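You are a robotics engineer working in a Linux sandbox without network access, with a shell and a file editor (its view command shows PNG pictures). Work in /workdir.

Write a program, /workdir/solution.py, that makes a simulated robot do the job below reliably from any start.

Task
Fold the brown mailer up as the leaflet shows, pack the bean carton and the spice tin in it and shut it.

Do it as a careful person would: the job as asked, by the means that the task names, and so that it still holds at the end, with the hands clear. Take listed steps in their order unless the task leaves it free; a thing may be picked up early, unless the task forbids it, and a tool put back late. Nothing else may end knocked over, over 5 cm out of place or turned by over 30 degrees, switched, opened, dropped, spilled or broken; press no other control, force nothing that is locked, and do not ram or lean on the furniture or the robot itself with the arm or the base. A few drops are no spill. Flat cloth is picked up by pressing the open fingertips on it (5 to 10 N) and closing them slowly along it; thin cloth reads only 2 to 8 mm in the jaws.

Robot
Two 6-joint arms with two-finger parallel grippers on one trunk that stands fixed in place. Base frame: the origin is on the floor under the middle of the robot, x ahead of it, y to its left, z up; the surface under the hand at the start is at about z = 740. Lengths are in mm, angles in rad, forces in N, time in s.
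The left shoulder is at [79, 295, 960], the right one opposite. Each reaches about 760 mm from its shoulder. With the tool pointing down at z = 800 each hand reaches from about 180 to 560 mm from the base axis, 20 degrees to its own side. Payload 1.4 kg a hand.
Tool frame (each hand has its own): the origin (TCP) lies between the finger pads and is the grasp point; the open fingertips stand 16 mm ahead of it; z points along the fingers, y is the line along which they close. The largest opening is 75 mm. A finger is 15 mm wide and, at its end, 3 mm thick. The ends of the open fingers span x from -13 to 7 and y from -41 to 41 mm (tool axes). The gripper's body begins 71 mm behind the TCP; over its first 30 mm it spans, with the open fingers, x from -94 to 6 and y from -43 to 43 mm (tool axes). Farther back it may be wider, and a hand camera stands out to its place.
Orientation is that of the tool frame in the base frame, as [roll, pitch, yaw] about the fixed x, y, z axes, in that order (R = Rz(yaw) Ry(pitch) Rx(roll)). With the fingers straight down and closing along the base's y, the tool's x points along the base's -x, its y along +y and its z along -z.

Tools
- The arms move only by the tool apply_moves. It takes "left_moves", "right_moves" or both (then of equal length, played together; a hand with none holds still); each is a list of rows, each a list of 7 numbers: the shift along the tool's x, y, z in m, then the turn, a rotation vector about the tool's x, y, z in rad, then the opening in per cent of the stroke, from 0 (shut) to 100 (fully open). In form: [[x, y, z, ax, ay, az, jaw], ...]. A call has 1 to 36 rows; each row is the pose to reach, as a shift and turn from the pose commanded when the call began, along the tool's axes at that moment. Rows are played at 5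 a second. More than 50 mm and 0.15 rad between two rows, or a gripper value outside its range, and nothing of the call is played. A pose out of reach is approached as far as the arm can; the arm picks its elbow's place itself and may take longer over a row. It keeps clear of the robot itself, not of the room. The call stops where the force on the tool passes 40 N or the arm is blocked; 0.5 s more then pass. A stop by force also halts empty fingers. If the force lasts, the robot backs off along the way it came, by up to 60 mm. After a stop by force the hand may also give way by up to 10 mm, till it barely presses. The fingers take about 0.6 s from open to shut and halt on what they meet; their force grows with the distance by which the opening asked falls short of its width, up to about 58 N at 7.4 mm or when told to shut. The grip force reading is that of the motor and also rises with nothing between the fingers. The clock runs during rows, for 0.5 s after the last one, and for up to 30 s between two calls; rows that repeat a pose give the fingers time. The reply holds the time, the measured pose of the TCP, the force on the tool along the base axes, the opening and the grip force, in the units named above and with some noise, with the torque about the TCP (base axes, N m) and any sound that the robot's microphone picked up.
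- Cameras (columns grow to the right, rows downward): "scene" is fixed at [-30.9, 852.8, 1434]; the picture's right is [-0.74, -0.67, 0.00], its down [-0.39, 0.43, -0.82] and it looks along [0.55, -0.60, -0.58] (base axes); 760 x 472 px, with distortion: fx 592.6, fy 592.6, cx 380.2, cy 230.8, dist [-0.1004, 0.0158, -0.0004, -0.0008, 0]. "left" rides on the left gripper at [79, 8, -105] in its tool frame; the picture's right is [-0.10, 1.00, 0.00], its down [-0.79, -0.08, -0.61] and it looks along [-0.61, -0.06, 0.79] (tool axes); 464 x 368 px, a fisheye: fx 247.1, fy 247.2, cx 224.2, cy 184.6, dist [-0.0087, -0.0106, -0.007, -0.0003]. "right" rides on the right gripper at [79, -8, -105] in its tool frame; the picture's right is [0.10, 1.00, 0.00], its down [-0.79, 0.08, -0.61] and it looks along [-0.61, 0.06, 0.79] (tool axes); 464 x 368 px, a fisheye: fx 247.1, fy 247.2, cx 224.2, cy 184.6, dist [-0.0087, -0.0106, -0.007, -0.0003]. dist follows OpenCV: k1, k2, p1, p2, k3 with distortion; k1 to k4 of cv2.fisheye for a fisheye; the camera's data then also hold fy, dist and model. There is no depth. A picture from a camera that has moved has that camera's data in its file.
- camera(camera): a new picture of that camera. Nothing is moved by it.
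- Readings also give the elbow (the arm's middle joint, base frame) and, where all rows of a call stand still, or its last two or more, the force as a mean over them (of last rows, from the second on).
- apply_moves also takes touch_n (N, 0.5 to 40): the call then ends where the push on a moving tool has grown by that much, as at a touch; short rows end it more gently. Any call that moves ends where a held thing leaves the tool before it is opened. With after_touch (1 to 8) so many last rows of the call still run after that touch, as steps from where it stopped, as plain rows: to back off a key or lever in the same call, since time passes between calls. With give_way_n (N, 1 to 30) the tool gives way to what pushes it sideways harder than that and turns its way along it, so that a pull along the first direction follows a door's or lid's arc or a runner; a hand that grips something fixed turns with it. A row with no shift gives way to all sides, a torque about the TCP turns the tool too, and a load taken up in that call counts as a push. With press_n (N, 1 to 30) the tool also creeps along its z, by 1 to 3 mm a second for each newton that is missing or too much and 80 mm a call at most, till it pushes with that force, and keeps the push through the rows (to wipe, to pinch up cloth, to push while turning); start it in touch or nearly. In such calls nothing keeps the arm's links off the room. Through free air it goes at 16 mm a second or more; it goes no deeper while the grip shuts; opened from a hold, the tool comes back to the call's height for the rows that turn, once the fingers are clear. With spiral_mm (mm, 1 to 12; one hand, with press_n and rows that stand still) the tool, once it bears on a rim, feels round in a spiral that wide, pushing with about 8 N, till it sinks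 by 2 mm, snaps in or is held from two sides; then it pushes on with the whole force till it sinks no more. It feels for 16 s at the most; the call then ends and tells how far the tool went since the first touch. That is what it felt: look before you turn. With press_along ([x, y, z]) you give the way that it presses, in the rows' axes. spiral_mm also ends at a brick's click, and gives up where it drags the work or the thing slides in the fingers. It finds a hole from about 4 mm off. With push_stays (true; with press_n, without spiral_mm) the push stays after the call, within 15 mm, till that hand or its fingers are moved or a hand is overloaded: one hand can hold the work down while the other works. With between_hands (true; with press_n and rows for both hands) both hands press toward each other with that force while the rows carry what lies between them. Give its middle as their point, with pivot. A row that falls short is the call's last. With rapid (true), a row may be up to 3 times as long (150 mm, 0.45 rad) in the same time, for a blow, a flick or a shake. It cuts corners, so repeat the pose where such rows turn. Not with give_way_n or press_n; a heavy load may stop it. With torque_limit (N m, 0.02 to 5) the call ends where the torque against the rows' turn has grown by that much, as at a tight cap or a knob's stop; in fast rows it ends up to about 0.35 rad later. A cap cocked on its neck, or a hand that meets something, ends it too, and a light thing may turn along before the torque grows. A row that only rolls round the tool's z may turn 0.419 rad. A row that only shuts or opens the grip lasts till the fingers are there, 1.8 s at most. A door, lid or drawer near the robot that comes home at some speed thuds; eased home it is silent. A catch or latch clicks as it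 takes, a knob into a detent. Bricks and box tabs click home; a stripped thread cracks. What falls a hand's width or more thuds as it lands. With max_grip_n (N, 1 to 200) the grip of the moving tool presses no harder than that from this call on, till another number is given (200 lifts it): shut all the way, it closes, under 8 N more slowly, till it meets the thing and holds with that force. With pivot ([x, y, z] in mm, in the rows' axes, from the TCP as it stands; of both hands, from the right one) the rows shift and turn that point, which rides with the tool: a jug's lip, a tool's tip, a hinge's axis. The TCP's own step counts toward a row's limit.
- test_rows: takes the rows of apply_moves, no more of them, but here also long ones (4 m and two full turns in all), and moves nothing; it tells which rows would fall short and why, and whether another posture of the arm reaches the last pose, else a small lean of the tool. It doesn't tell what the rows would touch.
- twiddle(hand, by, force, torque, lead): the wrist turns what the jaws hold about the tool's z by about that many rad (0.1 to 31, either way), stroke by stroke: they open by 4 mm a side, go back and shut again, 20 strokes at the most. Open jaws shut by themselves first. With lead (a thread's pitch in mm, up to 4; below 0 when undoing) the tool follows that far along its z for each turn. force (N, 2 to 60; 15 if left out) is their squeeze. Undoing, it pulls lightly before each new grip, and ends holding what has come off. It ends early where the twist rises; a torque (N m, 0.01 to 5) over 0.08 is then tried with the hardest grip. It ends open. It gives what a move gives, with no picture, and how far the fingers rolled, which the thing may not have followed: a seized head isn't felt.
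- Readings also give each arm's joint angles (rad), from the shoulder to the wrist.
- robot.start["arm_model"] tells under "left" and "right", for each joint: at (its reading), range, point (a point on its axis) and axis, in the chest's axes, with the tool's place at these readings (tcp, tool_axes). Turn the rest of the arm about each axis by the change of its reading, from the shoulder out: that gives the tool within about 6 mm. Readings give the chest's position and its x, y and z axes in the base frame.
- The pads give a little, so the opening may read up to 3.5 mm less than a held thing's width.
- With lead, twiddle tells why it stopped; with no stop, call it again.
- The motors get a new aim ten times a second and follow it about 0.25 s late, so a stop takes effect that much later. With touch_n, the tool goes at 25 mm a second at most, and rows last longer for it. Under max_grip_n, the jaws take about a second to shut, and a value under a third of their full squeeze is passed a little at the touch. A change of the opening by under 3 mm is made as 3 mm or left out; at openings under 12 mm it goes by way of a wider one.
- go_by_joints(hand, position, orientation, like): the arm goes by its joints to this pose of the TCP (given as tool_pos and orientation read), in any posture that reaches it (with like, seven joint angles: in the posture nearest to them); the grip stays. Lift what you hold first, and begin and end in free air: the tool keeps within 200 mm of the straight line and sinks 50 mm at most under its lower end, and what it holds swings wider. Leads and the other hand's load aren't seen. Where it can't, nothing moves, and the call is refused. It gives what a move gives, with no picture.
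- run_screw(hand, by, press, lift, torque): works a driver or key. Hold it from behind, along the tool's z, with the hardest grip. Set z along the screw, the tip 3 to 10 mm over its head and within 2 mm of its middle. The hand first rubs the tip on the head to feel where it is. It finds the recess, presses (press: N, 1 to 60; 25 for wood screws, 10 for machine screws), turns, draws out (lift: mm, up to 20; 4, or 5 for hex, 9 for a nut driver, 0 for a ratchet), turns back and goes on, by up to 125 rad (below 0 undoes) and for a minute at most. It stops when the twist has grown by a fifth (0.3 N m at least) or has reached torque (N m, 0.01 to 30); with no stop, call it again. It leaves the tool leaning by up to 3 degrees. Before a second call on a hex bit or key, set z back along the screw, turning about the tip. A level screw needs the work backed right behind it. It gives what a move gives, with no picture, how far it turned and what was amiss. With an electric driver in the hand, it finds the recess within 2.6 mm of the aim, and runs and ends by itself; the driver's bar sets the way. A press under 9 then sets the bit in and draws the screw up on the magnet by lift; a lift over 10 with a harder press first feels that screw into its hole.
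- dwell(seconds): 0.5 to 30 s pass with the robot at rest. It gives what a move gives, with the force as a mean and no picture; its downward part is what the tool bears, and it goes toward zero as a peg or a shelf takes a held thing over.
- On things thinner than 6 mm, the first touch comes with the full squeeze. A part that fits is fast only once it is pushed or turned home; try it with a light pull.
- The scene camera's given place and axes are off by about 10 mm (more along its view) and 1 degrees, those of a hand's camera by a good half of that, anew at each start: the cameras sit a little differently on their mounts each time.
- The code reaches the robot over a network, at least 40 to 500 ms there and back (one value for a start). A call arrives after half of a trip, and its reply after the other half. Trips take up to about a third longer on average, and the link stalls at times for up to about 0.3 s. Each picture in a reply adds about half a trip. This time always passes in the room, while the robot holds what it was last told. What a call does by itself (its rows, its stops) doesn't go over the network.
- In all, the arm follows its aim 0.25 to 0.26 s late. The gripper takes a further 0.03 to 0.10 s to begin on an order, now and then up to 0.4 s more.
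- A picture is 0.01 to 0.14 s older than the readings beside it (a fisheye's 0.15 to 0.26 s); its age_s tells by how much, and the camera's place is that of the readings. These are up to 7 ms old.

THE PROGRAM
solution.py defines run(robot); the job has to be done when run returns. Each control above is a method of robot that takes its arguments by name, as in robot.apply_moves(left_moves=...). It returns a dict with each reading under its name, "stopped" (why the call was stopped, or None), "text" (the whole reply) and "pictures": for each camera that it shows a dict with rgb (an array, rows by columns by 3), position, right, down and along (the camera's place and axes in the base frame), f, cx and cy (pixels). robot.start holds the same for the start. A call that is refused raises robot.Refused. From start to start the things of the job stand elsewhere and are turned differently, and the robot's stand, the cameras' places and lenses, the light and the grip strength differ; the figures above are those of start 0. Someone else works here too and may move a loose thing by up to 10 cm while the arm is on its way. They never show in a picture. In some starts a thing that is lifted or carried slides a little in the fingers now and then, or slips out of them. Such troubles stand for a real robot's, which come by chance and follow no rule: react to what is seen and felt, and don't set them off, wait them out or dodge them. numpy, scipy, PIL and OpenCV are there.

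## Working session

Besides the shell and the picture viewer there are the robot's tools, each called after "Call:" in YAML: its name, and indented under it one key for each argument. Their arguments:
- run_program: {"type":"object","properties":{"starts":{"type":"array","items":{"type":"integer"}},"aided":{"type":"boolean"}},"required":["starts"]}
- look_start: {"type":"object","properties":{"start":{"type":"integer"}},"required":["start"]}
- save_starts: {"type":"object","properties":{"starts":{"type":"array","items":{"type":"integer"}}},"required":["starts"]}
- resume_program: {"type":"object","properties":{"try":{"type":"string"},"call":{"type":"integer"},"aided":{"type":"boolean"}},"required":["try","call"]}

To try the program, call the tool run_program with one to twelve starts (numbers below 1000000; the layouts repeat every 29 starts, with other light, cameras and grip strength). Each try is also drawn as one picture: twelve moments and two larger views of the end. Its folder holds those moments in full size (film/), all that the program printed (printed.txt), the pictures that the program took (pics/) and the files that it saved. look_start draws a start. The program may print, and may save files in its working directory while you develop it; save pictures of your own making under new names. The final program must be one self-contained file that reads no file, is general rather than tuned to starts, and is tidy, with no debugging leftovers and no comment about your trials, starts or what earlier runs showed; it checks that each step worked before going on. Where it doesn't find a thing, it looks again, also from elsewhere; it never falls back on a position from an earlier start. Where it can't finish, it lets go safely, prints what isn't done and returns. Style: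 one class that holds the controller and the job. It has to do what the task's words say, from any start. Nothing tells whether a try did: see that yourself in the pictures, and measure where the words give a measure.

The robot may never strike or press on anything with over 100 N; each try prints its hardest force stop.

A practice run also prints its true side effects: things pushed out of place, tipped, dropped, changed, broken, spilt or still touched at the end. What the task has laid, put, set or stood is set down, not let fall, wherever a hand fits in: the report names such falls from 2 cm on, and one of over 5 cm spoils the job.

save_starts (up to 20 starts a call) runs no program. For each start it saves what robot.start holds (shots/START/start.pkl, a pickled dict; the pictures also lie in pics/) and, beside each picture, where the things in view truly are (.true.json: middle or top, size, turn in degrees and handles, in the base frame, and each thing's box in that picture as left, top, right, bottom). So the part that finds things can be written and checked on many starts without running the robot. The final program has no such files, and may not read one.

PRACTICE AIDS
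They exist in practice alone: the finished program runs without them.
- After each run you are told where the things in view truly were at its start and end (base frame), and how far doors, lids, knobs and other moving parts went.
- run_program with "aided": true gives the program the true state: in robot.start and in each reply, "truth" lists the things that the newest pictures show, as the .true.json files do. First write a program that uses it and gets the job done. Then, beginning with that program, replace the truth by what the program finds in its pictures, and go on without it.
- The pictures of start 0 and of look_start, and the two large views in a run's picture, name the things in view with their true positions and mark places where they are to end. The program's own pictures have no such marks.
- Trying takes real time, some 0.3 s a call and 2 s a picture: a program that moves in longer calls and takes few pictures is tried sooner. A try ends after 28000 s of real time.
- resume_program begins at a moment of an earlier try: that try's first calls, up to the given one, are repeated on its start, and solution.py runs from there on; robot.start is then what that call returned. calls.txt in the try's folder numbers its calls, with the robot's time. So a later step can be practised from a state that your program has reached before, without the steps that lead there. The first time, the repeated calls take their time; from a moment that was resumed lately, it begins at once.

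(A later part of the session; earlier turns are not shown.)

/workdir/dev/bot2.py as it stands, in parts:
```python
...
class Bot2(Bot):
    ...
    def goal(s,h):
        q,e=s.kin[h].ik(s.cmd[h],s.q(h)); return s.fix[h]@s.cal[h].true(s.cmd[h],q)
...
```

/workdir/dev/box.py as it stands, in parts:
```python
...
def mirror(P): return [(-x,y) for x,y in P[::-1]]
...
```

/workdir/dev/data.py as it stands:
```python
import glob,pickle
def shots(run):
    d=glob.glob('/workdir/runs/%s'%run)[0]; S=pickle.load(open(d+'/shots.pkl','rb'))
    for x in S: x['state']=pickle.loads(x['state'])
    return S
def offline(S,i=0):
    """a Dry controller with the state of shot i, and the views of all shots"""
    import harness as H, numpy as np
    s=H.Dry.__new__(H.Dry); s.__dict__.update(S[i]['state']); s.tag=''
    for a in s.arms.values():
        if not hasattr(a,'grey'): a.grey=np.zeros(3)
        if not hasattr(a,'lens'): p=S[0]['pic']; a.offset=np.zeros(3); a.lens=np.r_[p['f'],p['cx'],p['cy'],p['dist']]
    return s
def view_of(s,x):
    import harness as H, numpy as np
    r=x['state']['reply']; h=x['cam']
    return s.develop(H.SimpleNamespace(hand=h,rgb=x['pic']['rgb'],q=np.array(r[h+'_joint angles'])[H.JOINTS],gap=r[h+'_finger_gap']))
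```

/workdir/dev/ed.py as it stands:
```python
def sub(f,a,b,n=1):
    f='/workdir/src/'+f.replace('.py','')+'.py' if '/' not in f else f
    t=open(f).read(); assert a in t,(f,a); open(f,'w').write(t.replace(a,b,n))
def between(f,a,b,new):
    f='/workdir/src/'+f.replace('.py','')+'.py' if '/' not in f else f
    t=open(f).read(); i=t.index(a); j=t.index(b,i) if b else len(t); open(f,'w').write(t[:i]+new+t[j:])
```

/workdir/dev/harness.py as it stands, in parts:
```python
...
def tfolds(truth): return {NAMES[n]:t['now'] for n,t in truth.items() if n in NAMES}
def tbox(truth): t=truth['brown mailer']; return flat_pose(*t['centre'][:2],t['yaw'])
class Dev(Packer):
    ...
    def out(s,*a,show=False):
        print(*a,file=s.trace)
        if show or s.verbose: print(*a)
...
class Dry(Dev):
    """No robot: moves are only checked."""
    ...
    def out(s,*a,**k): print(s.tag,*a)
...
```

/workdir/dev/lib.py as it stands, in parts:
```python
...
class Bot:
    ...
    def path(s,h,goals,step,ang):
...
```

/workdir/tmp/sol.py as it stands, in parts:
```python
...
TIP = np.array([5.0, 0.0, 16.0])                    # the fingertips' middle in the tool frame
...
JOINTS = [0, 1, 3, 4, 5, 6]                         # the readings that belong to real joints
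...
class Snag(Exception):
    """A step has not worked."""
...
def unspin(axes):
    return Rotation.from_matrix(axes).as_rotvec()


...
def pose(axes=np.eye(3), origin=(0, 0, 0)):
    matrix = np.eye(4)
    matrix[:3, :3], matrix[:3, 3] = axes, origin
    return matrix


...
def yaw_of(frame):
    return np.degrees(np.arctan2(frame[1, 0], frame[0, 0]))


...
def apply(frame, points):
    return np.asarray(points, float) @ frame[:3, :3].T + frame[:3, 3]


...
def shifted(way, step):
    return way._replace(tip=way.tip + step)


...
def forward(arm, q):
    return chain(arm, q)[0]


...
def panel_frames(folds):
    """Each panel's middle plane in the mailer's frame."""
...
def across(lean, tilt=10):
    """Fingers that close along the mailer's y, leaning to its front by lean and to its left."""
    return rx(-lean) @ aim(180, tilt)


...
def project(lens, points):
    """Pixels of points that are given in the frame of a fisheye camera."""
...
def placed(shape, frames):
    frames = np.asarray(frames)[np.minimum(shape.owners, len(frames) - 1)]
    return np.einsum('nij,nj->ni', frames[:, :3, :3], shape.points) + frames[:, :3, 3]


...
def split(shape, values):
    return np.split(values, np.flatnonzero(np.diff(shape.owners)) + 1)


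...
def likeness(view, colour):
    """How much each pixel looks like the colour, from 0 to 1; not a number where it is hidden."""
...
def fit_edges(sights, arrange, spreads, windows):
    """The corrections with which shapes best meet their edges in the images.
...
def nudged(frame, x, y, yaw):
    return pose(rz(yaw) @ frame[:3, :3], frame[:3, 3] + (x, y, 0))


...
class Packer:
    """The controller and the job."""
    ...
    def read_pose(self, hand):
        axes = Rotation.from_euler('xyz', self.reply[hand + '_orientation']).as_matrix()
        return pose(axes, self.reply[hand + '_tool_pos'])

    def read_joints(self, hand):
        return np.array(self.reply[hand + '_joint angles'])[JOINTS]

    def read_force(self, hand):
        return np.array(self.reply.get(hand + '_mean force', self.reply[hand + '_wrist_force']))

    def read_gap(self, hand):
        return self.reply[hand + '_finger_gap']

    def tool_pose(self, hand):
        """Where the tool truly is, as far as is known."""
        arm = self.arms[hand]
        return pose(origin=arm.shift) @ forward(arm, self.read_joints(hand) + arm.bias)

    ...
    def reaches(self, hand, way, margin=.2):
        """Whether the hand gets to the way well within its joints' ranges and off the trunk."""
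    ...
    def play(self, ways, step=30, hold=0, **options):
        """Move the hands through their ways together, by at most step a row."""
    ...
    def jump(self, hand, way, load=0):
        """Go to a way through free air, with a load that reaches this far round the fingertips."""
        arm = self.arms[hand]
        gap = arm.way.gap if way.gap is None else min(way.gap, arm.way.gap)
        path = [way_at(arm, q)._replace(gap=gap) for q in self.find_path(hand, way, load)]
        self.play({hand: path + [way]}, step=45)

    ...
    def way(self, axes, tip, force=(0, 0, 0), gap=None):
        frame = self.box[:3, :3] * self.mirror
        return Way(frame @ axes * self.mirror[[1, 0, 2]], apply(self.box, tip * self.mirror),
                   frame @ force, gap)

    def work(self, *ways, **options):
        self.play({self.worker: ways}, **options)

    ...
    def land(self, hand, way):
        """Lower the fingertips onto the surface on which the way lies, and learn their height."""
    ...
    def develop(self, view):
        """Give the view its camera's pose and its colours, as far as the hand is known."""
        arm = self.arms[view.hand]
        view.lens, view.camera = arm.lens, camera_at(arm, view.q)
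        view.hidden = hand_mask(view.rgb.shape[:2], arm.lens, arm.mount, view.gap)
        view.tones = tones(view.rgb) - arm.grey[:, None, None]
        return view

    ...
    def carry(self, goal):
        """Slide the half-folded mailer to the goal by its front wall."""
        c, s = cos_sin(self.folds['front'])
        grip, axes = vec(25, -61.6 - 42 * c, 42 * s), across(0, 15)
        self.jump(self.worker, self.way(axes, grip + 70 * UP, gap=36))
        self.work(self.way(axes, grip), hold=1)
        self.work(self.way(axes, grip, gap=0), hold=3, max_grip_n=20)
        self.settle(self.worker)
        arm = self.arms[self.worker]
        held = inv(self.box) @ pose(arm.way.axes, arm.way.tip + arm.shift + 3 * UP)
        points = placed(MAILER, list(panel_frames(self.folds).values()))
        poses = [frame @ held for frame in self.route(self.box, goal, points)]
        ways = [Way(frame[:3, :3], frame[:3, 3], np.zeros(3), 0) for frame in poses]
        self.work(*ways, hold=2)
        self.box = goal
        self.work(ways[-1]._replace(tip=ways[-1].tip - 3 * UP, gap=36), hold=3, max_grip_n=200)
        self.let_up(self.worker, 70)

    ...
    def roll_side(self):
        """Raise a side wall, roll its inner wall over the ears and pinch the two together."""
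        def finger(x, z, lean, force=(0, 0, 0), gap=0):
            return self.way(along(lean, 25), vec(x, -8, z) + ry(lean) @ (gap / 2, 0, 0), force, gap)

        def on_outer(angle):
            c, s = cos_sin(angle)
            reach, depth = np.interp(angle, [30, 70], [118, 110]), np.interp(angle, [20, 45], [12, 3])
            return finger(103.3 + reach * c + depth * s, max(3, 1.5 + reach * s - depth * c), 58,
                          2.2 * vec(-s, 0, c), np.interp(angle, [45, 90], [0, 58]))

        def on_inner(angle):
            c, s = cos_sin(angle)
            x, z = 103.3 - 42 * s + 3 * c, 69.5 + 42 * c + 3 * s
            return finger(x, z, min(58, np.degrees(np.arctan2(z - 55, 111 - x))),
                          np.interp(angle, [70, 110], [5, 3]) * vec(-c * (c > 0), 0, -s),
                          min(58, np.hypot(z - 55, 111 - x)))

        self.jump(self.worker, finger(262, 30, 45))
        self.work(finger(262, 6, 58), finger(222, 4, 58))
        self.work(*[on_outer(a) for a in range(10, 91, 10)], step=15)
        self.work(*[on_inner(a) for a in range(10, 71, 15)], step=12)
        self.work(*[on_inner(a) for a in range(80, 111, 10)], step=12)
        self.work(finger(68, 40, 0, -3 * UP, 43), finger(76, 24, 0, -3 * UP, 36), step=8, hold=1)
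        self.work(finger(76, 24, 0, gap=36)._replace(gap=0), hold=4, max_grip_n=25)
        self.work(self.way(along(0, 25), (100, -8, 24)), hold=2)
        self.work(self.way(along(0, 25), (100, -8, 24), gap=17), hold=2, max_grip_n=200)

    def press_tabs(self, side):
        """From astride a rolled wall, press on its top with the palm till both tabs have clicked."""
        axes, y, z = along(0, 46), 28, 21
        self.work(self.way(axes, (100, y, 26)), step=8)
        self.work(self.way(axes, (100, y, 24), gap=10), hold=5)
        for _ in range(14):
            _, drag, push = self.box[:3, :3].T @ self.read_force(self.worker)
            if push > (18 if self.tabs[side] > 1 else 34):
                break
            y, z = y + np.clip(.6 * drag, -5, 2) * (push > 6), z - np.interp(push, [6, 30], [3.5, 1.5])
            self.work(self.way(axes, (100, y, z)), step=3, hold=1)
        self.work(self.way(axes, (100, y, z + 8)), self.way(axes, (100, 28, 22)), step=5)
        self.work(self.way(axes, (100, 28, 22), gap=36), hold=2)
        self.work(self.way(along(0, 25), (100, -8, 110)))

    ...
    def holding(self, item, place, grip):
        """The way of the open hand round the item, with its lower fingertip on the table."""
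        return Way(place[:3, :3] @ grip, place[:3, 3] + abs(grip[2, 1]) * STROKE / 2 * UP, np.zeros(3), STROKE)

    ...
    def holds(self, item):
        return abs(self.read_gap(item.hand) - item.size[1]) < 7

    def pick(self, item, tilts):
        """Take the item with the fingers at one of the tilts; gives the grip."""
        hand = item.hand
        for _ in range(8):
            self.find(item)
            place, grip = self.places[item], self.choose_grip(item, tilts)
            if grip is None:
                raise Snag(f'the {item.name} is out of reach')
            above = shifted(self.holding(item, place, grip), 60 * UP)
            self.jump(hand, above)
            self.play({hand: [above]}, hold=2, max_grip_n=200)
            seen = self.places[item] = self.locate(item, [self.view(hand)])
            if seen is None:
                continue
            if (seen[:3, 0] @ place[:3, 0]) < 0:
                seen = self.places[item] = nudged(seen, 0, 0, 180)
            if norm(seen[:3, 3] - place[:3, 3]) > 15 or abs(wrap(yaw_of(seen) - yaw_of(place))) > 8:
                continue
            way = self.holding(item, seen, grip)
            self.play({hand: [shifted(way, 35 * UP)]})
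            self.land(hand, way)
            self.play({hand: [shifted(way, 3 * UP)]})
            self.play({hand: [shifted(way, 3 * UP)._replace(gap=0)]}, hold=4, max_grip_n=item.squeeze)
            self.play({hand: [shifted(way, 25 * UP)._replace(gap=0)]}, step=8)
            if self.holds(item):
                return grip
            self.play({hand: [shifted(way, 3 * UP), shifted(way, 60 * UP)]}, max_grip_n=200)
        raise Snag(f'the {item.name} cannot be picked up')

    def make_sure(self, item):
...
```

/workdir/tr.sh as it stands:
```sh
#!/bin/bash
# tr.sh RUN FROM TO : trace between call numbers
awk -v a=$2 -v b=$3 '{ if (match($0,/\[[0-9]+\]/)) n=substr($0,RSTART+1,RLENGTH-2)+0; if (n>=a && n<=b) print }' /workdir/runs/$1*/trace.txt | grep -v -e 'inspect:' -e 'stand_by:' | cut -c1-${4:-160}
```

View /workdir/tmp/m.png

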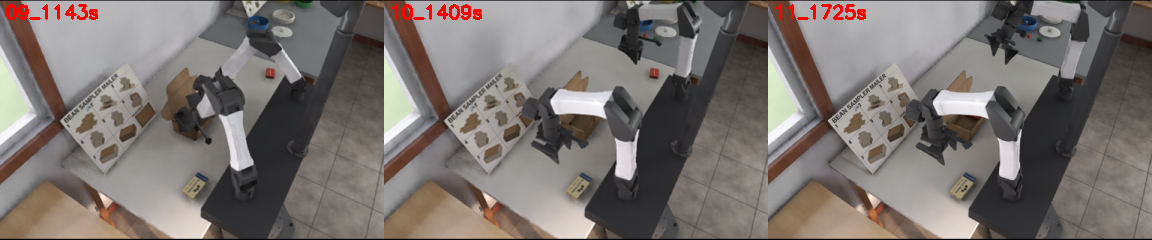

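```bash
cd /workdir; cat > tmp/a.py <<'E'
import sys; sys.path.insert(0,'/workdir/dev')
from harness import *
from data import *
np.set_printoptions(precision=1,suppress=True)
for run,n in (('132_start4',679),('132_start8',664),('132_start5',733)):
    st=pickle.load(open('/workdir/runs/%s/states.pkl'%run,'rb'))
    ks=sorted(k for k in st if k!='maps' and n-2<=k<=n+1)
    for k in ks:
        s=Dry.__new__(Dry); s.__dict__.update(pickle.loads(st[k]))
        a=s.arms['left']; T=pose(origin=a.shift)@forward(a,Packer.read_joints(s,'left')+a.bias)
        rp=Packer.read_pose(s,'left')
        print(run,k,'err',apply(T,TIP)-a.way.tip-a.shift,'dq',np.degrees(Packer.read_joints(s,'left')+a.bias-a.q),'drift',a.drift,'told-read',a.told[:3,3]-rp[:3,3], np.degrees(unspin(a.told[:3,:3]@rp[:3,:3].T)),'fk-read',forward(a,Packer.read_joints(s,'left'))[:3,3]-rp[:3,3])
E
cd tmp; python a.py; cd ..; ./tr.sh 132_start5 728 780 150 | grep -v '^     !' | head -50
```

```text
132_start4 678 err [-2.2  2.8  3.8] dq [-0.5 -0.7 -0.6  2.2  0.2 -0.9] drift [ 1. -1.  1. -1. -1. -1.] told-read [ 3.2 -5.1 -3.2] [-1.2 -1.2 -0.6] fk-read [-0.1  0.2  0.2]
132_start4 679 err [-2.2  2.8  3.8] dq [-0.5 -0.7 -0.6  2.2  0.2 -0.9] drift [ 1. -1.  1. -1. -1. -1.] told-read [ 3.2 -5.1 -3.2] [-1.2 -1.2 -0.6] fk-read [-0.1  0.2  0.2]
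132_start4 680 err [-11.4   4.2   1.3] dq [-0.4 -0.5 -0.3  3.6 -0.  -1. ] drift [ 1.   1.   1.  -1.  -0.1  1. ] told-read [ 9.1 -4.  -3.3] [-0.7 -2.1  1.1] fk-read [-0.5  0.3 -0.3]
132_start8 663 err [-2.4  2.7  2.2] dq [-0.  -0.4 -0.2  1.1  0.8  0.1] drift [ 1. -1.  1. -1.  1.  1.] told-read [ 4.1 -0.6 -1.5] [-0.1 -1.2  0.4] fk-read [ 0.3 -0.2 -0.1]
132_start8 664 err [-2.4  2.7  2.2] dq [-0.  -0.4 -0.2  1.1  0.8  0.1] drift [ 1. -1.  1. -1.  1.  1.] told-read [ 4.1 -0.6 -1.5] [-0.1 -1.2  0.4] fk-read [ 0.3 -0.2 -0.1]
132_start8 665 err [-10.4   3.8   2.5] dq [-0.2 -0.4 -0.3  3.   0.8 -0.3] drift [ 1.  1.  1. -1.  1. -1.] told-read [ 8.7 -1.2 -3.4] [-0.1 -1.9 -0.7] fk-read [ 0.2  0.2 -0.1]
132_start5 731 err [-1.9  3.9  2.4] dq [-0.1  0.  -0.2  1.   0.8 -0.7] drift [ 1.  1.  1. -1.  1. -1.] told-read [ 2.1 -1.2 -3.1] [-0.1 -0.7 -0.4] fk-read [ 0.1 -0.3  0.4]
132_start5 732 err [-1.9  3.9  2.4] dq [-0.1  0.  -0.2  1.   0.8 -0.7] drift [ 1.  1.  1. -1.  1. -1.] told-read [ 2.1 -1.2 -3.1] [-0.1 -0.7 -0.4] fk-read [ 0.1 -0.3  0.4]
132_start5 733 err [-3.3  5.2  4.7] dq [-0.5  0.1 -0.7  2.2  0.7 -0.8] drift [-1.  1.  1. -1.  1. -1.] told-read [ 2.6 -1.8 -6.1] [-0.2 -1.4 -0.5] fk-read [-0.4  0.1 -0.3]
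132_start5 734 err [-3.8  4.8  5.2] dq [-0.3 -0.1 -0.6  2.3  0.7 -0.8] drift [-1.  1.  1. -1.  1. -1.] told-read [ 3.3 -1.4 -6.4] [-0.2 -1.5 -0.2] fk-read [-0.1 -0.1 -0.2]
[728] track | 
== 14 pack the bean carton [728]
[729] pick:1332 l(-313 -173 62.8) F(-1 -0 1) g75.0/0 | 
[730] pick:1333 l(-313 -173 62.4) F(-0 0 1) g75.0/0 | 
[733] pick:1342 l(-316 -175 39.7) F(0 -0 1) g75.0/0 | 
   land left -2.3 [ 1. -1.  7.]
[738] pick:1344 l(-315 -173 6.3) F(-0 1 -3) g75.0/0 | 
[739] pick:1345 l(-315 -174 7.8) F(0 0 -0) g54.4/14 | 
[740] pick:1346 l(-314 -172 26.4) F(-0 0 -2) g54.4/14 | 
[741] set_down:1359 l(-311 -154 25.2) F(-0 2 -2) g54.4/14 | 
[742] set_down:1361 l(-314 -155 6.1) F(3 0 10) g54.4/14 | 
[743] set_down:1362 l(-313 -154 4.2) F(-0 -0 2) g75.0/0 | 
[744] set_down:1363 l(-311 -149 72.0) F(0 0 -1) g75.0/0 | 
[746] pick:1332 l(-311 -153 61.9) F(-0 3 -1) g75.0/0 | 
[747] pick:1333 l(-311 -152 62.4) F(0 1 0) g75.0/0 | 
[750] pick:1342 l(-309 -161 37.1) F(-0 -0 1) g75.0/0 | 
  [751] ['stopped in row 1 (left hand): the force on the tool passed its limit at 40 N (the readings are from after the stop); the commanded']
SNAG stopped in row 1 (left hand): the force on the tool passed its limit at 40 N (the readings pack:1619 pick:1343 land:81 land:854
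[752] withdraw:826 r(328 -116 194.6) F(-0 1 1) g74.8/0 | 
[753] withdraw:827 r(328 -115 263.3) F(-1 -2 -1) g74.8/0 | 
[754] withdraw:826 l(-309 -161 18.9) F(-1 -1 0) g75.0/0 | 
[755] withdraw:827 l(-325 -167 80.6) F(1 1 -0) g75.0/0 | 
[773] track | 
== 14 pack the bean carton [773]
[775] pick:1332 l(-305 -155 61.6) F(-1 3 -1) g75.0/0 | 
[776] pick:1333 l(-305 -154 61.6) F(-1 2 -0) g75.0/0 | 
[779] pick:1342 l(-305 -160 36.6) F(0 -0 1) g75.0/0 | 
  [780] ['stopped in row 1 (left hand): the force on the tool passed its limit at 40 N (the readings are from after the stop); the commanded']
SNAG stopped in row 1 (left hand): the force on the tool passed its limit at 40 N (the readings pack:1619 pick:1343 land:81 land:854
```

```bash
cd /workdir; ./tr.sh 132_start21 375 600 150 | grep -v -e 'J4 lim' -e '| $' -e '   land' -e 'withdraw'| cut -c1-150 | head -70
```

```text
== 5 turn the mailer [375]
[379] carry:1227 r(26 -61 37.8) F(-0 -0 1) g2.6/24 | 417 -36 741 179 back=82
[380] carry:1234 r(41 -6 39.0) F(1 1 1) g2.6/22 | 437 1 743 -87 tilt 1 
     ! r cam-wingR -18@[75 51 41.] r cam-lid -18@[47 4 41.] r body-wingR -1@[78 62 41.] r cam-tuck -3@[75 58 41.]
[381] carry:1236 r(26 -64 35.5) F(0 -1 1) g35.6/0 | 437 1 741 -87 
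== 6 fold the right ears in [400]
[411] fold_ear:1249 r(58 47 11.1) F(1 -3 2) | bearR=171 back=78
[412] fold_ear:1250 r(205 14 69.9) F(0 0 -2) | bearR=93
[414] fold_ear:1248 r(128 -118 12.2) F(3 -3 4) | fearR=-27
[415] fold_ear:1249 r(64 -39 13.1) F(1 3 -2) | 438 3 741 -87 fearR=147 front=85
[416] fold_ear:1250 r(206 -6 67.2) F(1 0 -1) | fearR=81
== 7 fold the left ears in [435]
[445] fold_ear:1249 l(59 47 11.7) F(1 -2 2) | bearL=162
[446] fold_ear:1250 l(208 14 72.1) F(0 1 -2) | back=76 bearL=89
[449] fold_ear:1249 l(65 -39 14.0) F(0 3 -2) | 442 0 741 -88 front=82 fearL=151
[450] fold_ear:1250 l(206 -6 70.6) F(-1 1 -2) | fearL=82
== 8 lift the left wall [469]
[475] pin:878 r(-39 -12 -0.2) F(-1 -2 19) | 442 1 741 -88 
[488] pry:1158 l(199 -10 89.0) F(2 0 -2) | innerL=15 topL=32 outerL=20
[489] pry:1159 l(253 -10 94.4) F(-1 2 -1) | innerL=-1 topL=11 outerL=4
== 9 roll the left wall in [508]
[517] roll_side:1271 l(223 -10 3.5) F(1 -1 2) | outerL=5
[518] roll_side:1272 l(122 -11 87.1) F(2 -1 3) g57.5/0 | innerL=7 topL=24 fearL=87 outerL=76
[519] roll_side:1273 l(86 -12 70.8) F(-1 -1 1) g57.7/0 | innerL=12 topL=55 fearL=98 outerL=91 bearL=99
[520] roll_side:1274 l(86 -10 55.9) F(0 -3 3) g47.3/0 | innerL=63 topL=52 fearL=90 bearL=94
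[521] roll_side:1275 l(89 -5 29.5) F(-1 -5 21) g35.9/16 | innerL=106 topL=40 outerL=89 bearL=89
[522] roll_side:1276 l(88 -3 28.2) F(0 -2 4) g32.2/21 | innerL=112 topL=38 back=78
[523] roll_side:1277 l(90 -3 29.0) F(-4 0 5) g28.6/21 | topL=40
[524] roll_side:1278 l(94 -3 28.2) F(-2 -0 5) g20.5/23 | innerL=116 topL=48 back=79
[525] press_tabs:1283 l(95 19 21.4) F(-1 -5 9) g18.7/13 | 451 1 741 -93 topL=53
  [526] ['stopped in row 3 (left hand): the held thing left the tool; the commanded pose is now the measured one']
[527] press_tabs:1284 l(100 21 20.4) F(2 -8 10) g8.6/44 | 452 1 741 -93 innerL=122 topL=57 back=82
     ! r body-fearR 4@[ 40 -18  2.] l body-topL 4@[-100  3  18.] l body-innerL 4@[-100  3  18.]
[529] press_tabs:1290 l(100 21 19.6) F(3 -2 11) g8.6/44 | 452 0 741 -93 
[530] press_tabs:1290 l(100 20 18.4) F(4 -8 18) g8.6/45 | topL=59
     ! l body-fearL 4@[-101  -4  12.]
     ! l body-front -0@[-100  -9  10.] l body-fearL 2@[-100  -9  10.]
     ! l body-front -1@[-100 -10  9.]
[533] press_tabs:1290 l(98 19 18.2) F(3 -2 22) g8.8/45 | 452 0 742 -93 innerL=120
     ! l body-fearL 3@[-100 -13  6.]
[534] press_tabs:1290 l(98 19 17.2) F(5 -5 26) g8.8/46 | 452 0 741 -93 
[535] press_tabs:1290 l(97 19 17.7) F(4 -3 27) g8.8/46 | 452 0 742 -93 
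[537] press_tabs:1290 l(97 18 16.3) F(4 -3 30) g8.8/46 | 452 0 742 -93 tilt 1 
[538] press_tabs:1290 l(97 17 16.3) F(6 -2 29) g8.8/46 | 452 0 743 -93 tilt 1 
     ! l body-front 2@[-99 -24 -4.]
[540] press_tabs:1290 l(98 16 14.2) F(7 -4 33) g8.8/46 | 452 0 743 -93 tilt 2 
[541] press_tabs:1290 l(98 15 14.4) F(9 -4 35) g8.8/46 | 452 0 744 -93 tilt 2 
     ! l body-front 1@[-98 -28 -8.]
[542] press_tabs:1291 l(99 23 19.9) F(2 -7 2) g8.6/45 | 454 0 742 -93 innerL=118 topL=61
[543] press_tabs:1292 l(99 25 20.8) F(0 -3 1) g35.6/1 | 454 0 741 -93 innerL=113 topL=53
[544] press_tabs:1293 l(97 -0 111.1) F(0 0 -1) g35.6/0 | innerL=72 topL=33 fearL=82 outerL=51
== 9 roll the left wall in [563]
[573] roll_side:1272 l(118 -15 92.7) F(4 -4 10) g57.2/0 | innerL=69 topL=45 fearL=86 outerL=59
[574] roll_side:1273 l(70 -13 88.2) F(0 -3 13) g56.7/0 | innerL=80 topL=67 back=85 fearL=90 outerL=90
[575] roll_side:1274 l(67 -8 60.7) F(-5 -3 6) g49.4/0 | innerL=91 topL=69 front=83 outerL=89
[576] roll_side:1275 l(65 1 34.0) F(-11 -4 18) g34.6/0 | innerL=87 topL=71
[577] roll_side:1276 l(81 2 31.2) F(-5 -1 5) | innerL=97 topL=64
[579] roll_side:1278 l(75 4 34.4) F(-8 -0 7) g16.1/0 | 455 2 741 -93 innerL=94
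[580] press_tabs:1283 l(73 33 35.5) F(-7 -6 10) g16.1/0 | 457 4 741 -94 innerL=84 topL=66
[581] press_tabs:1284 l(77 35 34.5) F(-7 -7 13) g9.4/0 | 457 5 741 -94 innerL=86
     ! r body-fearR 3@[ 46 -16  2.]
[582] press_tabs:1290 l(77 38 35.0) F(-7 -9 18) g9.4/0 | innerL=84
[583] press_tabs:1290 l(76 38 36.8) F(-6 -2 10) g9.4/0 | innerL=82 topL=68
     ! l body-topL 2@[-94 13 16.] l body-innerL 2@[-94 13 16.]
[584] press_tabs:1290 l(74 40 35.6) F(-6 -3 15) g9.4/0 | 457 5 741 -95 
     ! l body-outerL 1@[-94 12 12.] l body-topL -1@[-94 12 12.] l body-innerL -1@[-94 12 12.]
     ! l body-fearL 1@[-94  8 10.] l body-outerL -1@[-94  8 10.]
[586] press_tabs:1290 l(75 41 34.5) F(-6 -3 17) g9.4/0 | innerL=79
     ! l body-fearL -0@[-94  7  8.]
[587] press_tabs:1290 l(73 41 33.7) F(-7 -1 15) g9.4/0 | topL=70
```

```bash
cd /workdir; python - <<'E'
import sys; sys.path.insert(0,'dev')
from ed import *
between('50_job',"        self.jump(self.worker, finger(262, 30, 45))","        self.work(*[on_inner(a) for a in range(80","""        side = self.mirror[0]
        if self.folds['ridge', side] + self.folds['inner', side] > 60:
            self.jump(self.worker, finger(180, 75, 56, gap=58))
            self.work(finger(111, 87, 56, gap=58), *map(on_inner, (40, 55, 70)), step=12)
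        else:
            under = np.clip(self.height(('inner', side)) - 8, 4, 9)
            self.jump(self.worker, finger(262, 30, 45))
            self.work(finger(262, under + 2, 58), finger(222, under, 58), step=15)
            self.work(*map(on_outer, range(10, 91, 10)), step=15)
            self.work(*map(on_inner, range(10, 71, 15)), step=12)
""")
sub('50_job',"self.work(*[on_inner(a) for a in range(80, 111, 10)], step=12)","self.work(*map(on_inner, range(80, 111, 10)), step=12)")
sub('50_job',"""        self.work(self.way(axes, (100, y, 24), gap=10), hold=5)
        for _ in range(14):
            _, drag, push = self.box[:3, :3].T @ self.read_force(self.worker)
            if push > (18 if self.tabs[side] > 1 else 34):
                break
""","""        self.work(self.way(axes, (100, y, 24), gap=10), hold=5)
        for _ in range(16):
            _, drag, push = self.box[:3, :3].T @ self.read_force(self.worker)
            if push > (26 if self.tabs[side] > 1 else 34):
                break
            if self.read_gap(self.worker) < 9.2:
                for gap in (15, 10):
                    self.work(self.way(axes, (100, y, z), gap=gap), hold=4)
""")
sub('50_job',"""        grip, axes = vec(25, -61.6 - 42 * c, 42 * s), across(0, 15)
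""","""        grip = vec(25, -61.6 - 42 * c, 42 * s)
        axes = across(0, next((tilt for tilt in (15, 22, 29) if self.reaches(
            self.worker, self.way(across(0, tilt), grip + 70 * UP), .1)), 36))
""")
sub('60_close',"""            way = self.holding(item, seen, grip)
            self.play({hand: [shifted(way, 35 * UP)]})
            self.land(hand, way)
            self.play({hand: [shifted(way, 3 * UP)]})
            self.play({hand: [shifted(way, 3 * UP)._replace(gap=0)]}, hold=4, max_grip_n=item.squeeze)
            self.play({hand: [shifted(way, 25 * UP)._replace(gap=0)]}, step=8)
            if self.holds(item):
                return grip
            self.play({hand: [shifted(way, 3 * UP), shifted(way, 60 * UP)]}, max_grip_n=200)
        raise Snag(f'the {item.name} cannot be picked up')
""","""            if self.grasp(item, self.holding(item, seen, grip)):
                return grip
        raise Snag(f'the {item.name} cannot be picked up')

    def grasp(self, item, goal):
        \"\"\"Come down round the item, making up for what the joints trail by, and lift it a little.\"\"\"
        hand, way = item.hand, goal
        for height in (42, 33):
            self.play({hand: [shifted(way, height * UP)]}, hold=1)
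            way = shifted(way, .8 * (goal.tip - apply(self.tool_pose(hand), TIP)) * (1, 1, 0))
        self.play({hand: [shifted(way, (item.size[2] - 8) * UP)]}, step=6, hold=1)
        if self.read_force(hand)[2] < 9:
            self.land(hand, way)
            self.play({hand: [shifted(way, 3 * UP)]})
            self.play({hand: [shifted(way, 3 * UP)._replace(gap=0)]}, hold=4, max_grip_n=item.squeeze)
            self.play({hand: [shifted(way, 25 * UP)._replace(gap=0)]}, step=8)
            if self.holds(item):
                return True
            self.play({hand: [shifted(way, 6 * UP)._replace(gap=0), shifted(way, 6 * UP)]}, hold=2)
        self.play({hand: [shifted(way, 60 * UP)]}, max_grip_n=200)
        return False
""")
E
for s in 4 5 8 17 21 1; do echo $s; grep -n 'slide:\|^== 0' runs/132_start$s/trace.txt | grep -v '| $' | cut -c1-150 | tail -4; done; ./tr.sh 132_start5 670 728 150 | grep -v '^     !' | head -30
```

```text
4
53:[98] slide:1135 r(16 254 63.7) F(-0 0 -1) | 406 -99 742 -172 
66:== 0 lay the blank out [116]
73:[131] slide:1129 l(-15 -77 1.3) F(5 -1 16) r(24 245 1.1) F(-6 1 9) | 411 -101 742 -176 
75:[133] slide:1135 r(-0 245 62.9) F(-1 -0 -2) | 408 -101 742 -176 
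5
67:== 0 lay the blank out [117]
94:== 0 lay the blank out [153]
116:[196] slide:1129 l(-16 -78 1.9) F(7 -2 16) r(37 241 1.5) F(-6 1 11) | 409 -102 742 -176 
118:[198] slide:1135 r(10 246 62.1) F(1 1 -2) | 406 -102 742 -176 
8
78:== 0 lay the blank out [133]
85:[148] slide:1129 l(-17 -79 2.4) F(-1 4 13) r(27 242 2.5) F(-0 5 8) | 411 -42 741 -179 
86:[149] slide:1135 l(-4 -72 61.3) F(-0 -0 -1) | 411 -41 742 -179 
87:[150] slide:1135 r(1 248 62.8) F(0 -0 -1) | 411 -41 741 -179 
17
68:[117] slide:1135 l(-8 -107 63.8) F(-0 2 -1) | 382 -44 742 -174 
82:== 0 lay the blank out [136]
89:[151] slide:1129 l(-29 -83 1.7) F(8 -3 14) r(-5 236 1.9) F(1 4 12) | 402 -36 742 -178 
90:[152] slide:1135 l(-6 -71 62.2) F(-0 0 -1) | 403 -36 742 -178 
21
93:[156] slide:1135 r(31 230 61.4) F(-0 1 -2) | 404 -45 742 -171 
105:== 0 lay the blank out [174]
113:[188] slide:1129 l(167 -38 2.1) F(2 6 14) r(34 231 1.2) F(-5 2 12) | 411 -38 742 -177 
115:[190] slide:1135 r(9 246 63.4) F(1 -0 -1) | 410 -39 742 -178 
1
49:[97] slide:1129 l(-49 322 1.9) F(4 -5 13) r(-80 6 2.5) F(5 -3 12) | 436 -54 742 2 
50:[98] slide:1129 l(-61 342 1.7) F(3 -5 14) r(-100 27 2.1) F(6 -3 12) | 419 -39 742 1 
51:[99] slide:1135 l(-14 261 62.4) F(-0 -0 -1) | 418 -38 742 1 
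52:[100] slide:1135 r(-21 -59 64.0) F(-0 0 -0) | 417 -38 742 0 
[670] track | 
== 13 pack the spice tin [670]
[672] pick:1332 r(493 120 59.2) F(1 -1 1) g74.8/0 | 
[673] pick:1333 r(493 121 59.7) F(0 -0 1) g74.8/0 | 
[676] pick:1342 r(485 115 32.8) F(1 -1 1) g74.8/0 | 
   land right -2.6 [-1. -0.  5.]
[680] pick:1344 r(488 119 2.9) F(-0 1 -1) g74.8/0 | 
[681] pick:1345 r(487 116 2.7) F(1 1 -1) | 
[682] pick:1346 r(488 118 24.1) F(-0 0 -1) | 
[683] pick:1349 r(493 122 60.2) F(-0 0 -2) g75.0/0 | 
[684] pick:1332 r(491 118 58.5) F(-0 -0 -2) g75.0/0 | 
[685] pick:1333 r(491 118 58.5) F(-0 -0 -1) g75.0/0 | 
[688] pick:1332 r(454 70 59.1) F(1 4 -0) g75.0/0 | 
[689] pick:1333 r(454 70 58.9) F(1 3 -1) g75.0/0 | 
[692] pick:1342 r(449 68 33.0) F(0 0 1) g75.0/0 | 
   land right 3.8 [-8.  2. 10.]
[700] pick:1344 r(450 71 1.4) F(0 -0 -1) g75.0/0 | 
[701] pick:1345 r(449 70 1.7) F(0 1 -1) g49.8/10 | 
[702] pick:1346 r(449 71 24.2) F(0 -0 -2) g49.8/10 | 
[703] pack:1622 r(451 73 67.6) F(-0 1 -2) g49.8/10 | 
[704] stow:1372 r(204 -36 126.9) F(-1 2 -1) g49.8/10 | 
[707] stow:1377 r(59 2 15.2) F(-0 -0 1) g49.8/10 | 
[708] stow:1379 r(58 4 9.9) F(1 -1 1) g49.8/10 | 
[709] stow:1380 r(58 5 9.5) F(1 -1 3) g57.8/0 | 423 -6 741 -89 back=89
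[710] stow:1381 r(50 -36 124.5) F(-0 1 -1) g57.8/0 | 
[728] track | 
== 14 pack the bean carton [728]
```

```bash
cd /workdir; cat > dev/insp.py <<'E'
"""inspections stored by aided runs: list of dicts with views, predicted state, truth"""
import sys; sys.path.insert(0,'/workdir/dev')
from harness import *
from data import *
def load(run):
    S=shots(run); out=[]
    for i,x in enumerate(S):
        if 'track' in x:
            n,hinges=x['track']; s=offline(S,i); s.__dict__.pop('reply',None)
            raw=[]
            for y in S[i-n+1:i+1]:
                r=y['state']['reply']; h=y['cam']
                raw.append(SimpleNamespace(hand=h,rgb=y['pic']['rgb'],q=np.array(r[h+'_joint angles'])[JOINTS],gap=r[h+'_finger_gap']))
            out.append(dict(run=run,n=x['n'],stage=getattr(s,'stage',-1),hinges=hinges,raw=raw,state=dict(s.__dict__),box=s.toff@tbox(x['truth']),folds=tfolds(x['truth']),truth=x['truth']))
    return out
if __name__=='__main__':
    for run in sys.argv[1:]:
        I=load(run); pickle.dump(I,open('/workdir/tmp/I_%s.pkl'%run,'wb')); print(run,[(x['stage']) for x in I])
E
cd tmp; python ../dev/insp.py 132_start4 132_start5 132_start1 132_start21 132_start8 132_start17 128_start7 128_start12 128_start4
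cat > show.py <<'E'
import sys; sys.path.insert(0,'/workdir/dev')
from insp import *
rows=[]
for a in sys.argv[1:]:
    run,i=a.split(':'); x=pickle.load(open('/workdir/tmp/I_%s.pkl'%run,'rb'))[int(i)]
    rows.append(np.hstack([v.rgb[::-1,::-1,::-1] for v in x['raw']]))
cv2.imwrite('/workdir/tmp/m.png',np.vstack(rows))
E
python show.py 132_start17:3 132_start17:9 132_start17:15 132_start17:17
```

```text
132_start4 [0, 0, 1, 2, 3, 4, 5, 6, 7, 8, 9, 9, 10, 11, 12, 13, 14, 14, 14]
132_start5 [0, 0, 0, 1, 2, 3, 4, 5, 6, 7, 8, 9, 10, 11, 12, 13, 14, 14, 14]
132_start1 [0, 1, 1, 2, 3, 4, 5, 5, 5]
132_start21 [0, 0, 0, 1, 2, 3, 4, 5, 6, 7, 8, 9, 9, 9]
132_start8 [0, 0, 1, 2, 3, 4, 5, 6, 7, 8, 9, 10, 11, 12, 13, 14, 14, 14]
132_start17 [0, 0, 1, 2, 3, 4, 5, 6, 7, 8, 9, 10, 11, 12, 13, 14, 15, 16, 17, 18]
128_start7 [0, 0, 1, 1, 2, 3, 4, 5, 6, 7, 8, 9, 10, 10, 11, 13, 14, 15, 16, 12, 16, 16, 12]
128_start12 [0, 0, 1, 2, 3, 4, 5, 6, 7, 8, 9, 10, 10, 11, 10]
128_start4 [0, 0, 0, 0, 0]
```

View /workdir/tmp/m.png

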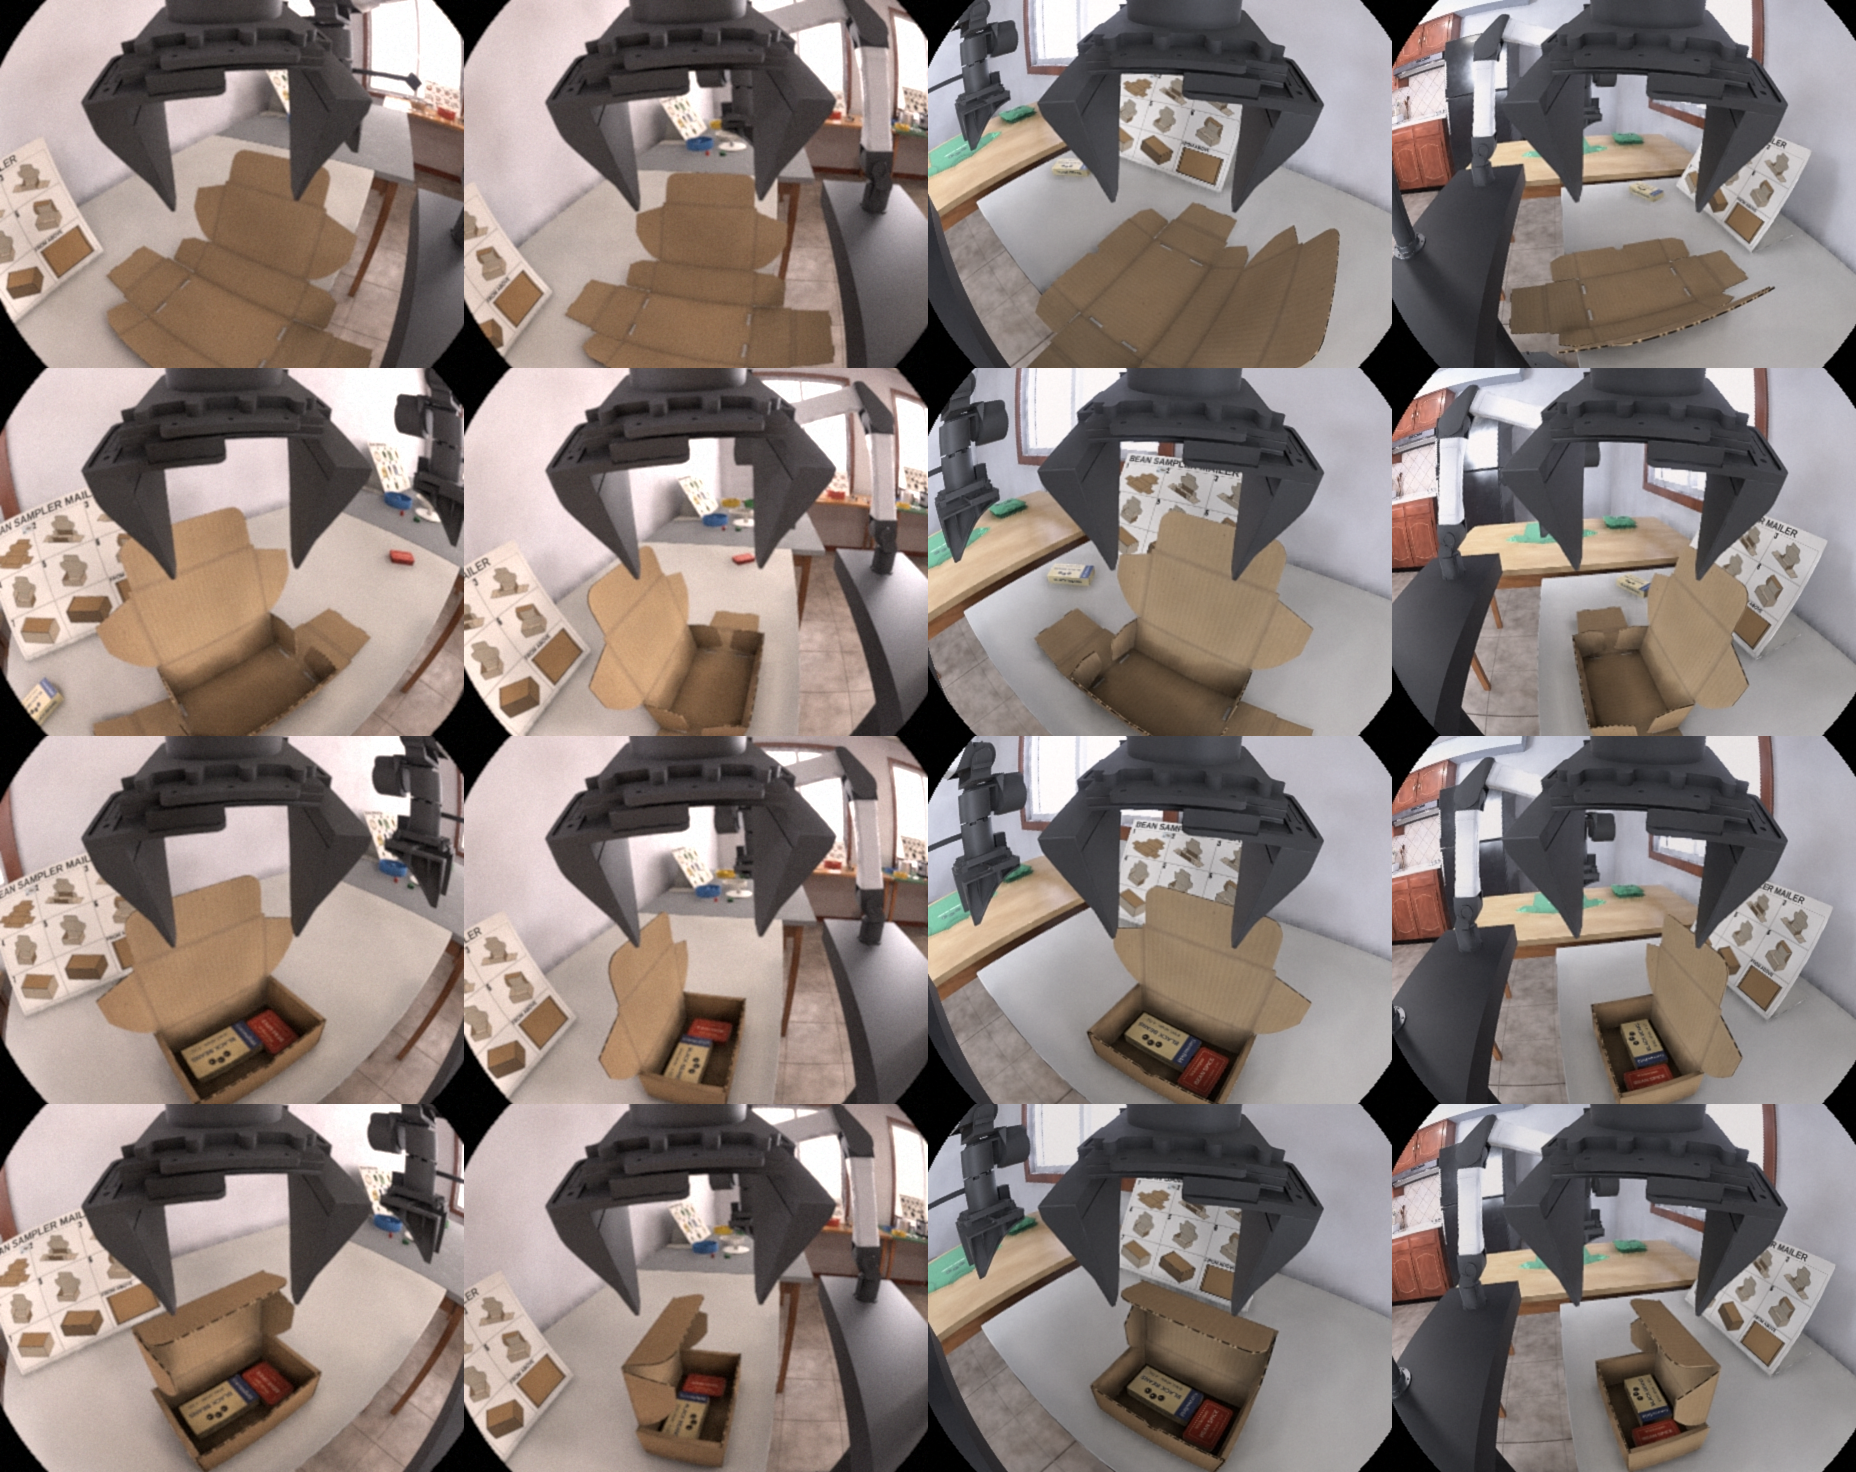

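```bash
cd /workdir/tmp; cat > ../dev/trk.py <<'E'
import sys; sys.path.insert(0,'/workdir/dev')
from insp import *
RUNS='132_start4 132_start5 132_start1 132_start21 132_start8 132_start17 128_start7 128_start12 128_start4'.split()
def get(run): return pickle.load(open('/workdir/tmp/I_%s.pkl'%run,'rb'))
def ctl(x):
    s=Dry.__new__(Dry); s.__dict__.update(copy.deepcopy(x['state'])); s.tag=''
    return s,[s.develop(copy.copy(v)) for v in x['raw']]
def draw(views,box,folds,extra=None,scale=1):
    ims=[]
    for v in views:
        im=cv2.resize(v.rgb[...,::-1],None,fx=scale,fy=scale,interpolation=cv2.INTER_CUBIC)
        for (b,f),col in zip([(box,folds)]+([extra] if extra else []),((0,255,0),(0,0,255))):
            P=placed(MAILER,inv(v.camera)@b@np.array(list(panel_frames(f).values())))
            for p in (project(v.lens,P)+.5)*scale-.5: cv2.circle(im,tuple(np.int32(p*16)),6,col,-1,cv2.LINE_AA,4)
        ims.append(im[::-1,::-1][int(100*scale):])
    return ims
E
cat > a.py <<'E'
import sys; sys.path.insert(0,'/workdir/dev')
from trk import *
# accuracy of a silhouette fit that starts at the truth
np.set_printoptions(precision=1,suppress=True)
for run in RUNS[:8]:
    E=[]
    for x in get(run):
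        s,V=ctl(x); F=np.array(list(panel_frames(x['folds']).values()))
        ch,ag=fit_edges([(likeness(v,'brown'),MAILER) for v in V],lambda c:[(v.lens,inv(v.camera)@nudged(x['box'],*c)@F) for v in V],vec(10,10,5),(8,5,3,3))
        w=fit_edges.last[0][3:].reshape(-1,6)
        E.append(np.r_[ch,ag*10,norm(w,axis=1)])
    print(run,'mean',np.mean(E,0),'sd',np.std(E,0)[:4],'min agreed',np.min(E,0)[3],'toff',(s.toff@BENCH-BENCH)[:2,3],round(yaw_of(s.toff),1))
E
time python a.py
```

```text
132_start4 mean [ 1.  -1.1  0.3  6.9  2.7  2.4  2.2  2.3] sd [0.8 0.6 0.3 0.9] min agreed 6.089385474860335 toff [-2.4  0.1] -0.6
132_start5 mean [ 0.1 -1.4  0.4  7.4  2.5  2.2  2.1  2.3] sd [1.  0.6 0.3 0.7] min agreed 6.602409638554216 toff [-0.6  1.1] -0.5Traceback (most recent call last):
  File "/workdir/tmp/a.py", line 8, in <module>
    s,V=ctl(x); F=np.array(list(panel_frames(x['folds']).values()))
                                ~~~~~~~~~~~~^^^^^^^^^^^^
  File "sol.py", line 251, in panel_frames
    frames[name] = frames[parent] @ hinged(point, axis, folds[name])
                                                        ~~~~~^^^^^^
KeyError: ('inner', 1)

real	0m5.774s
user	0m7.821s
sys	0m0.207s
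```

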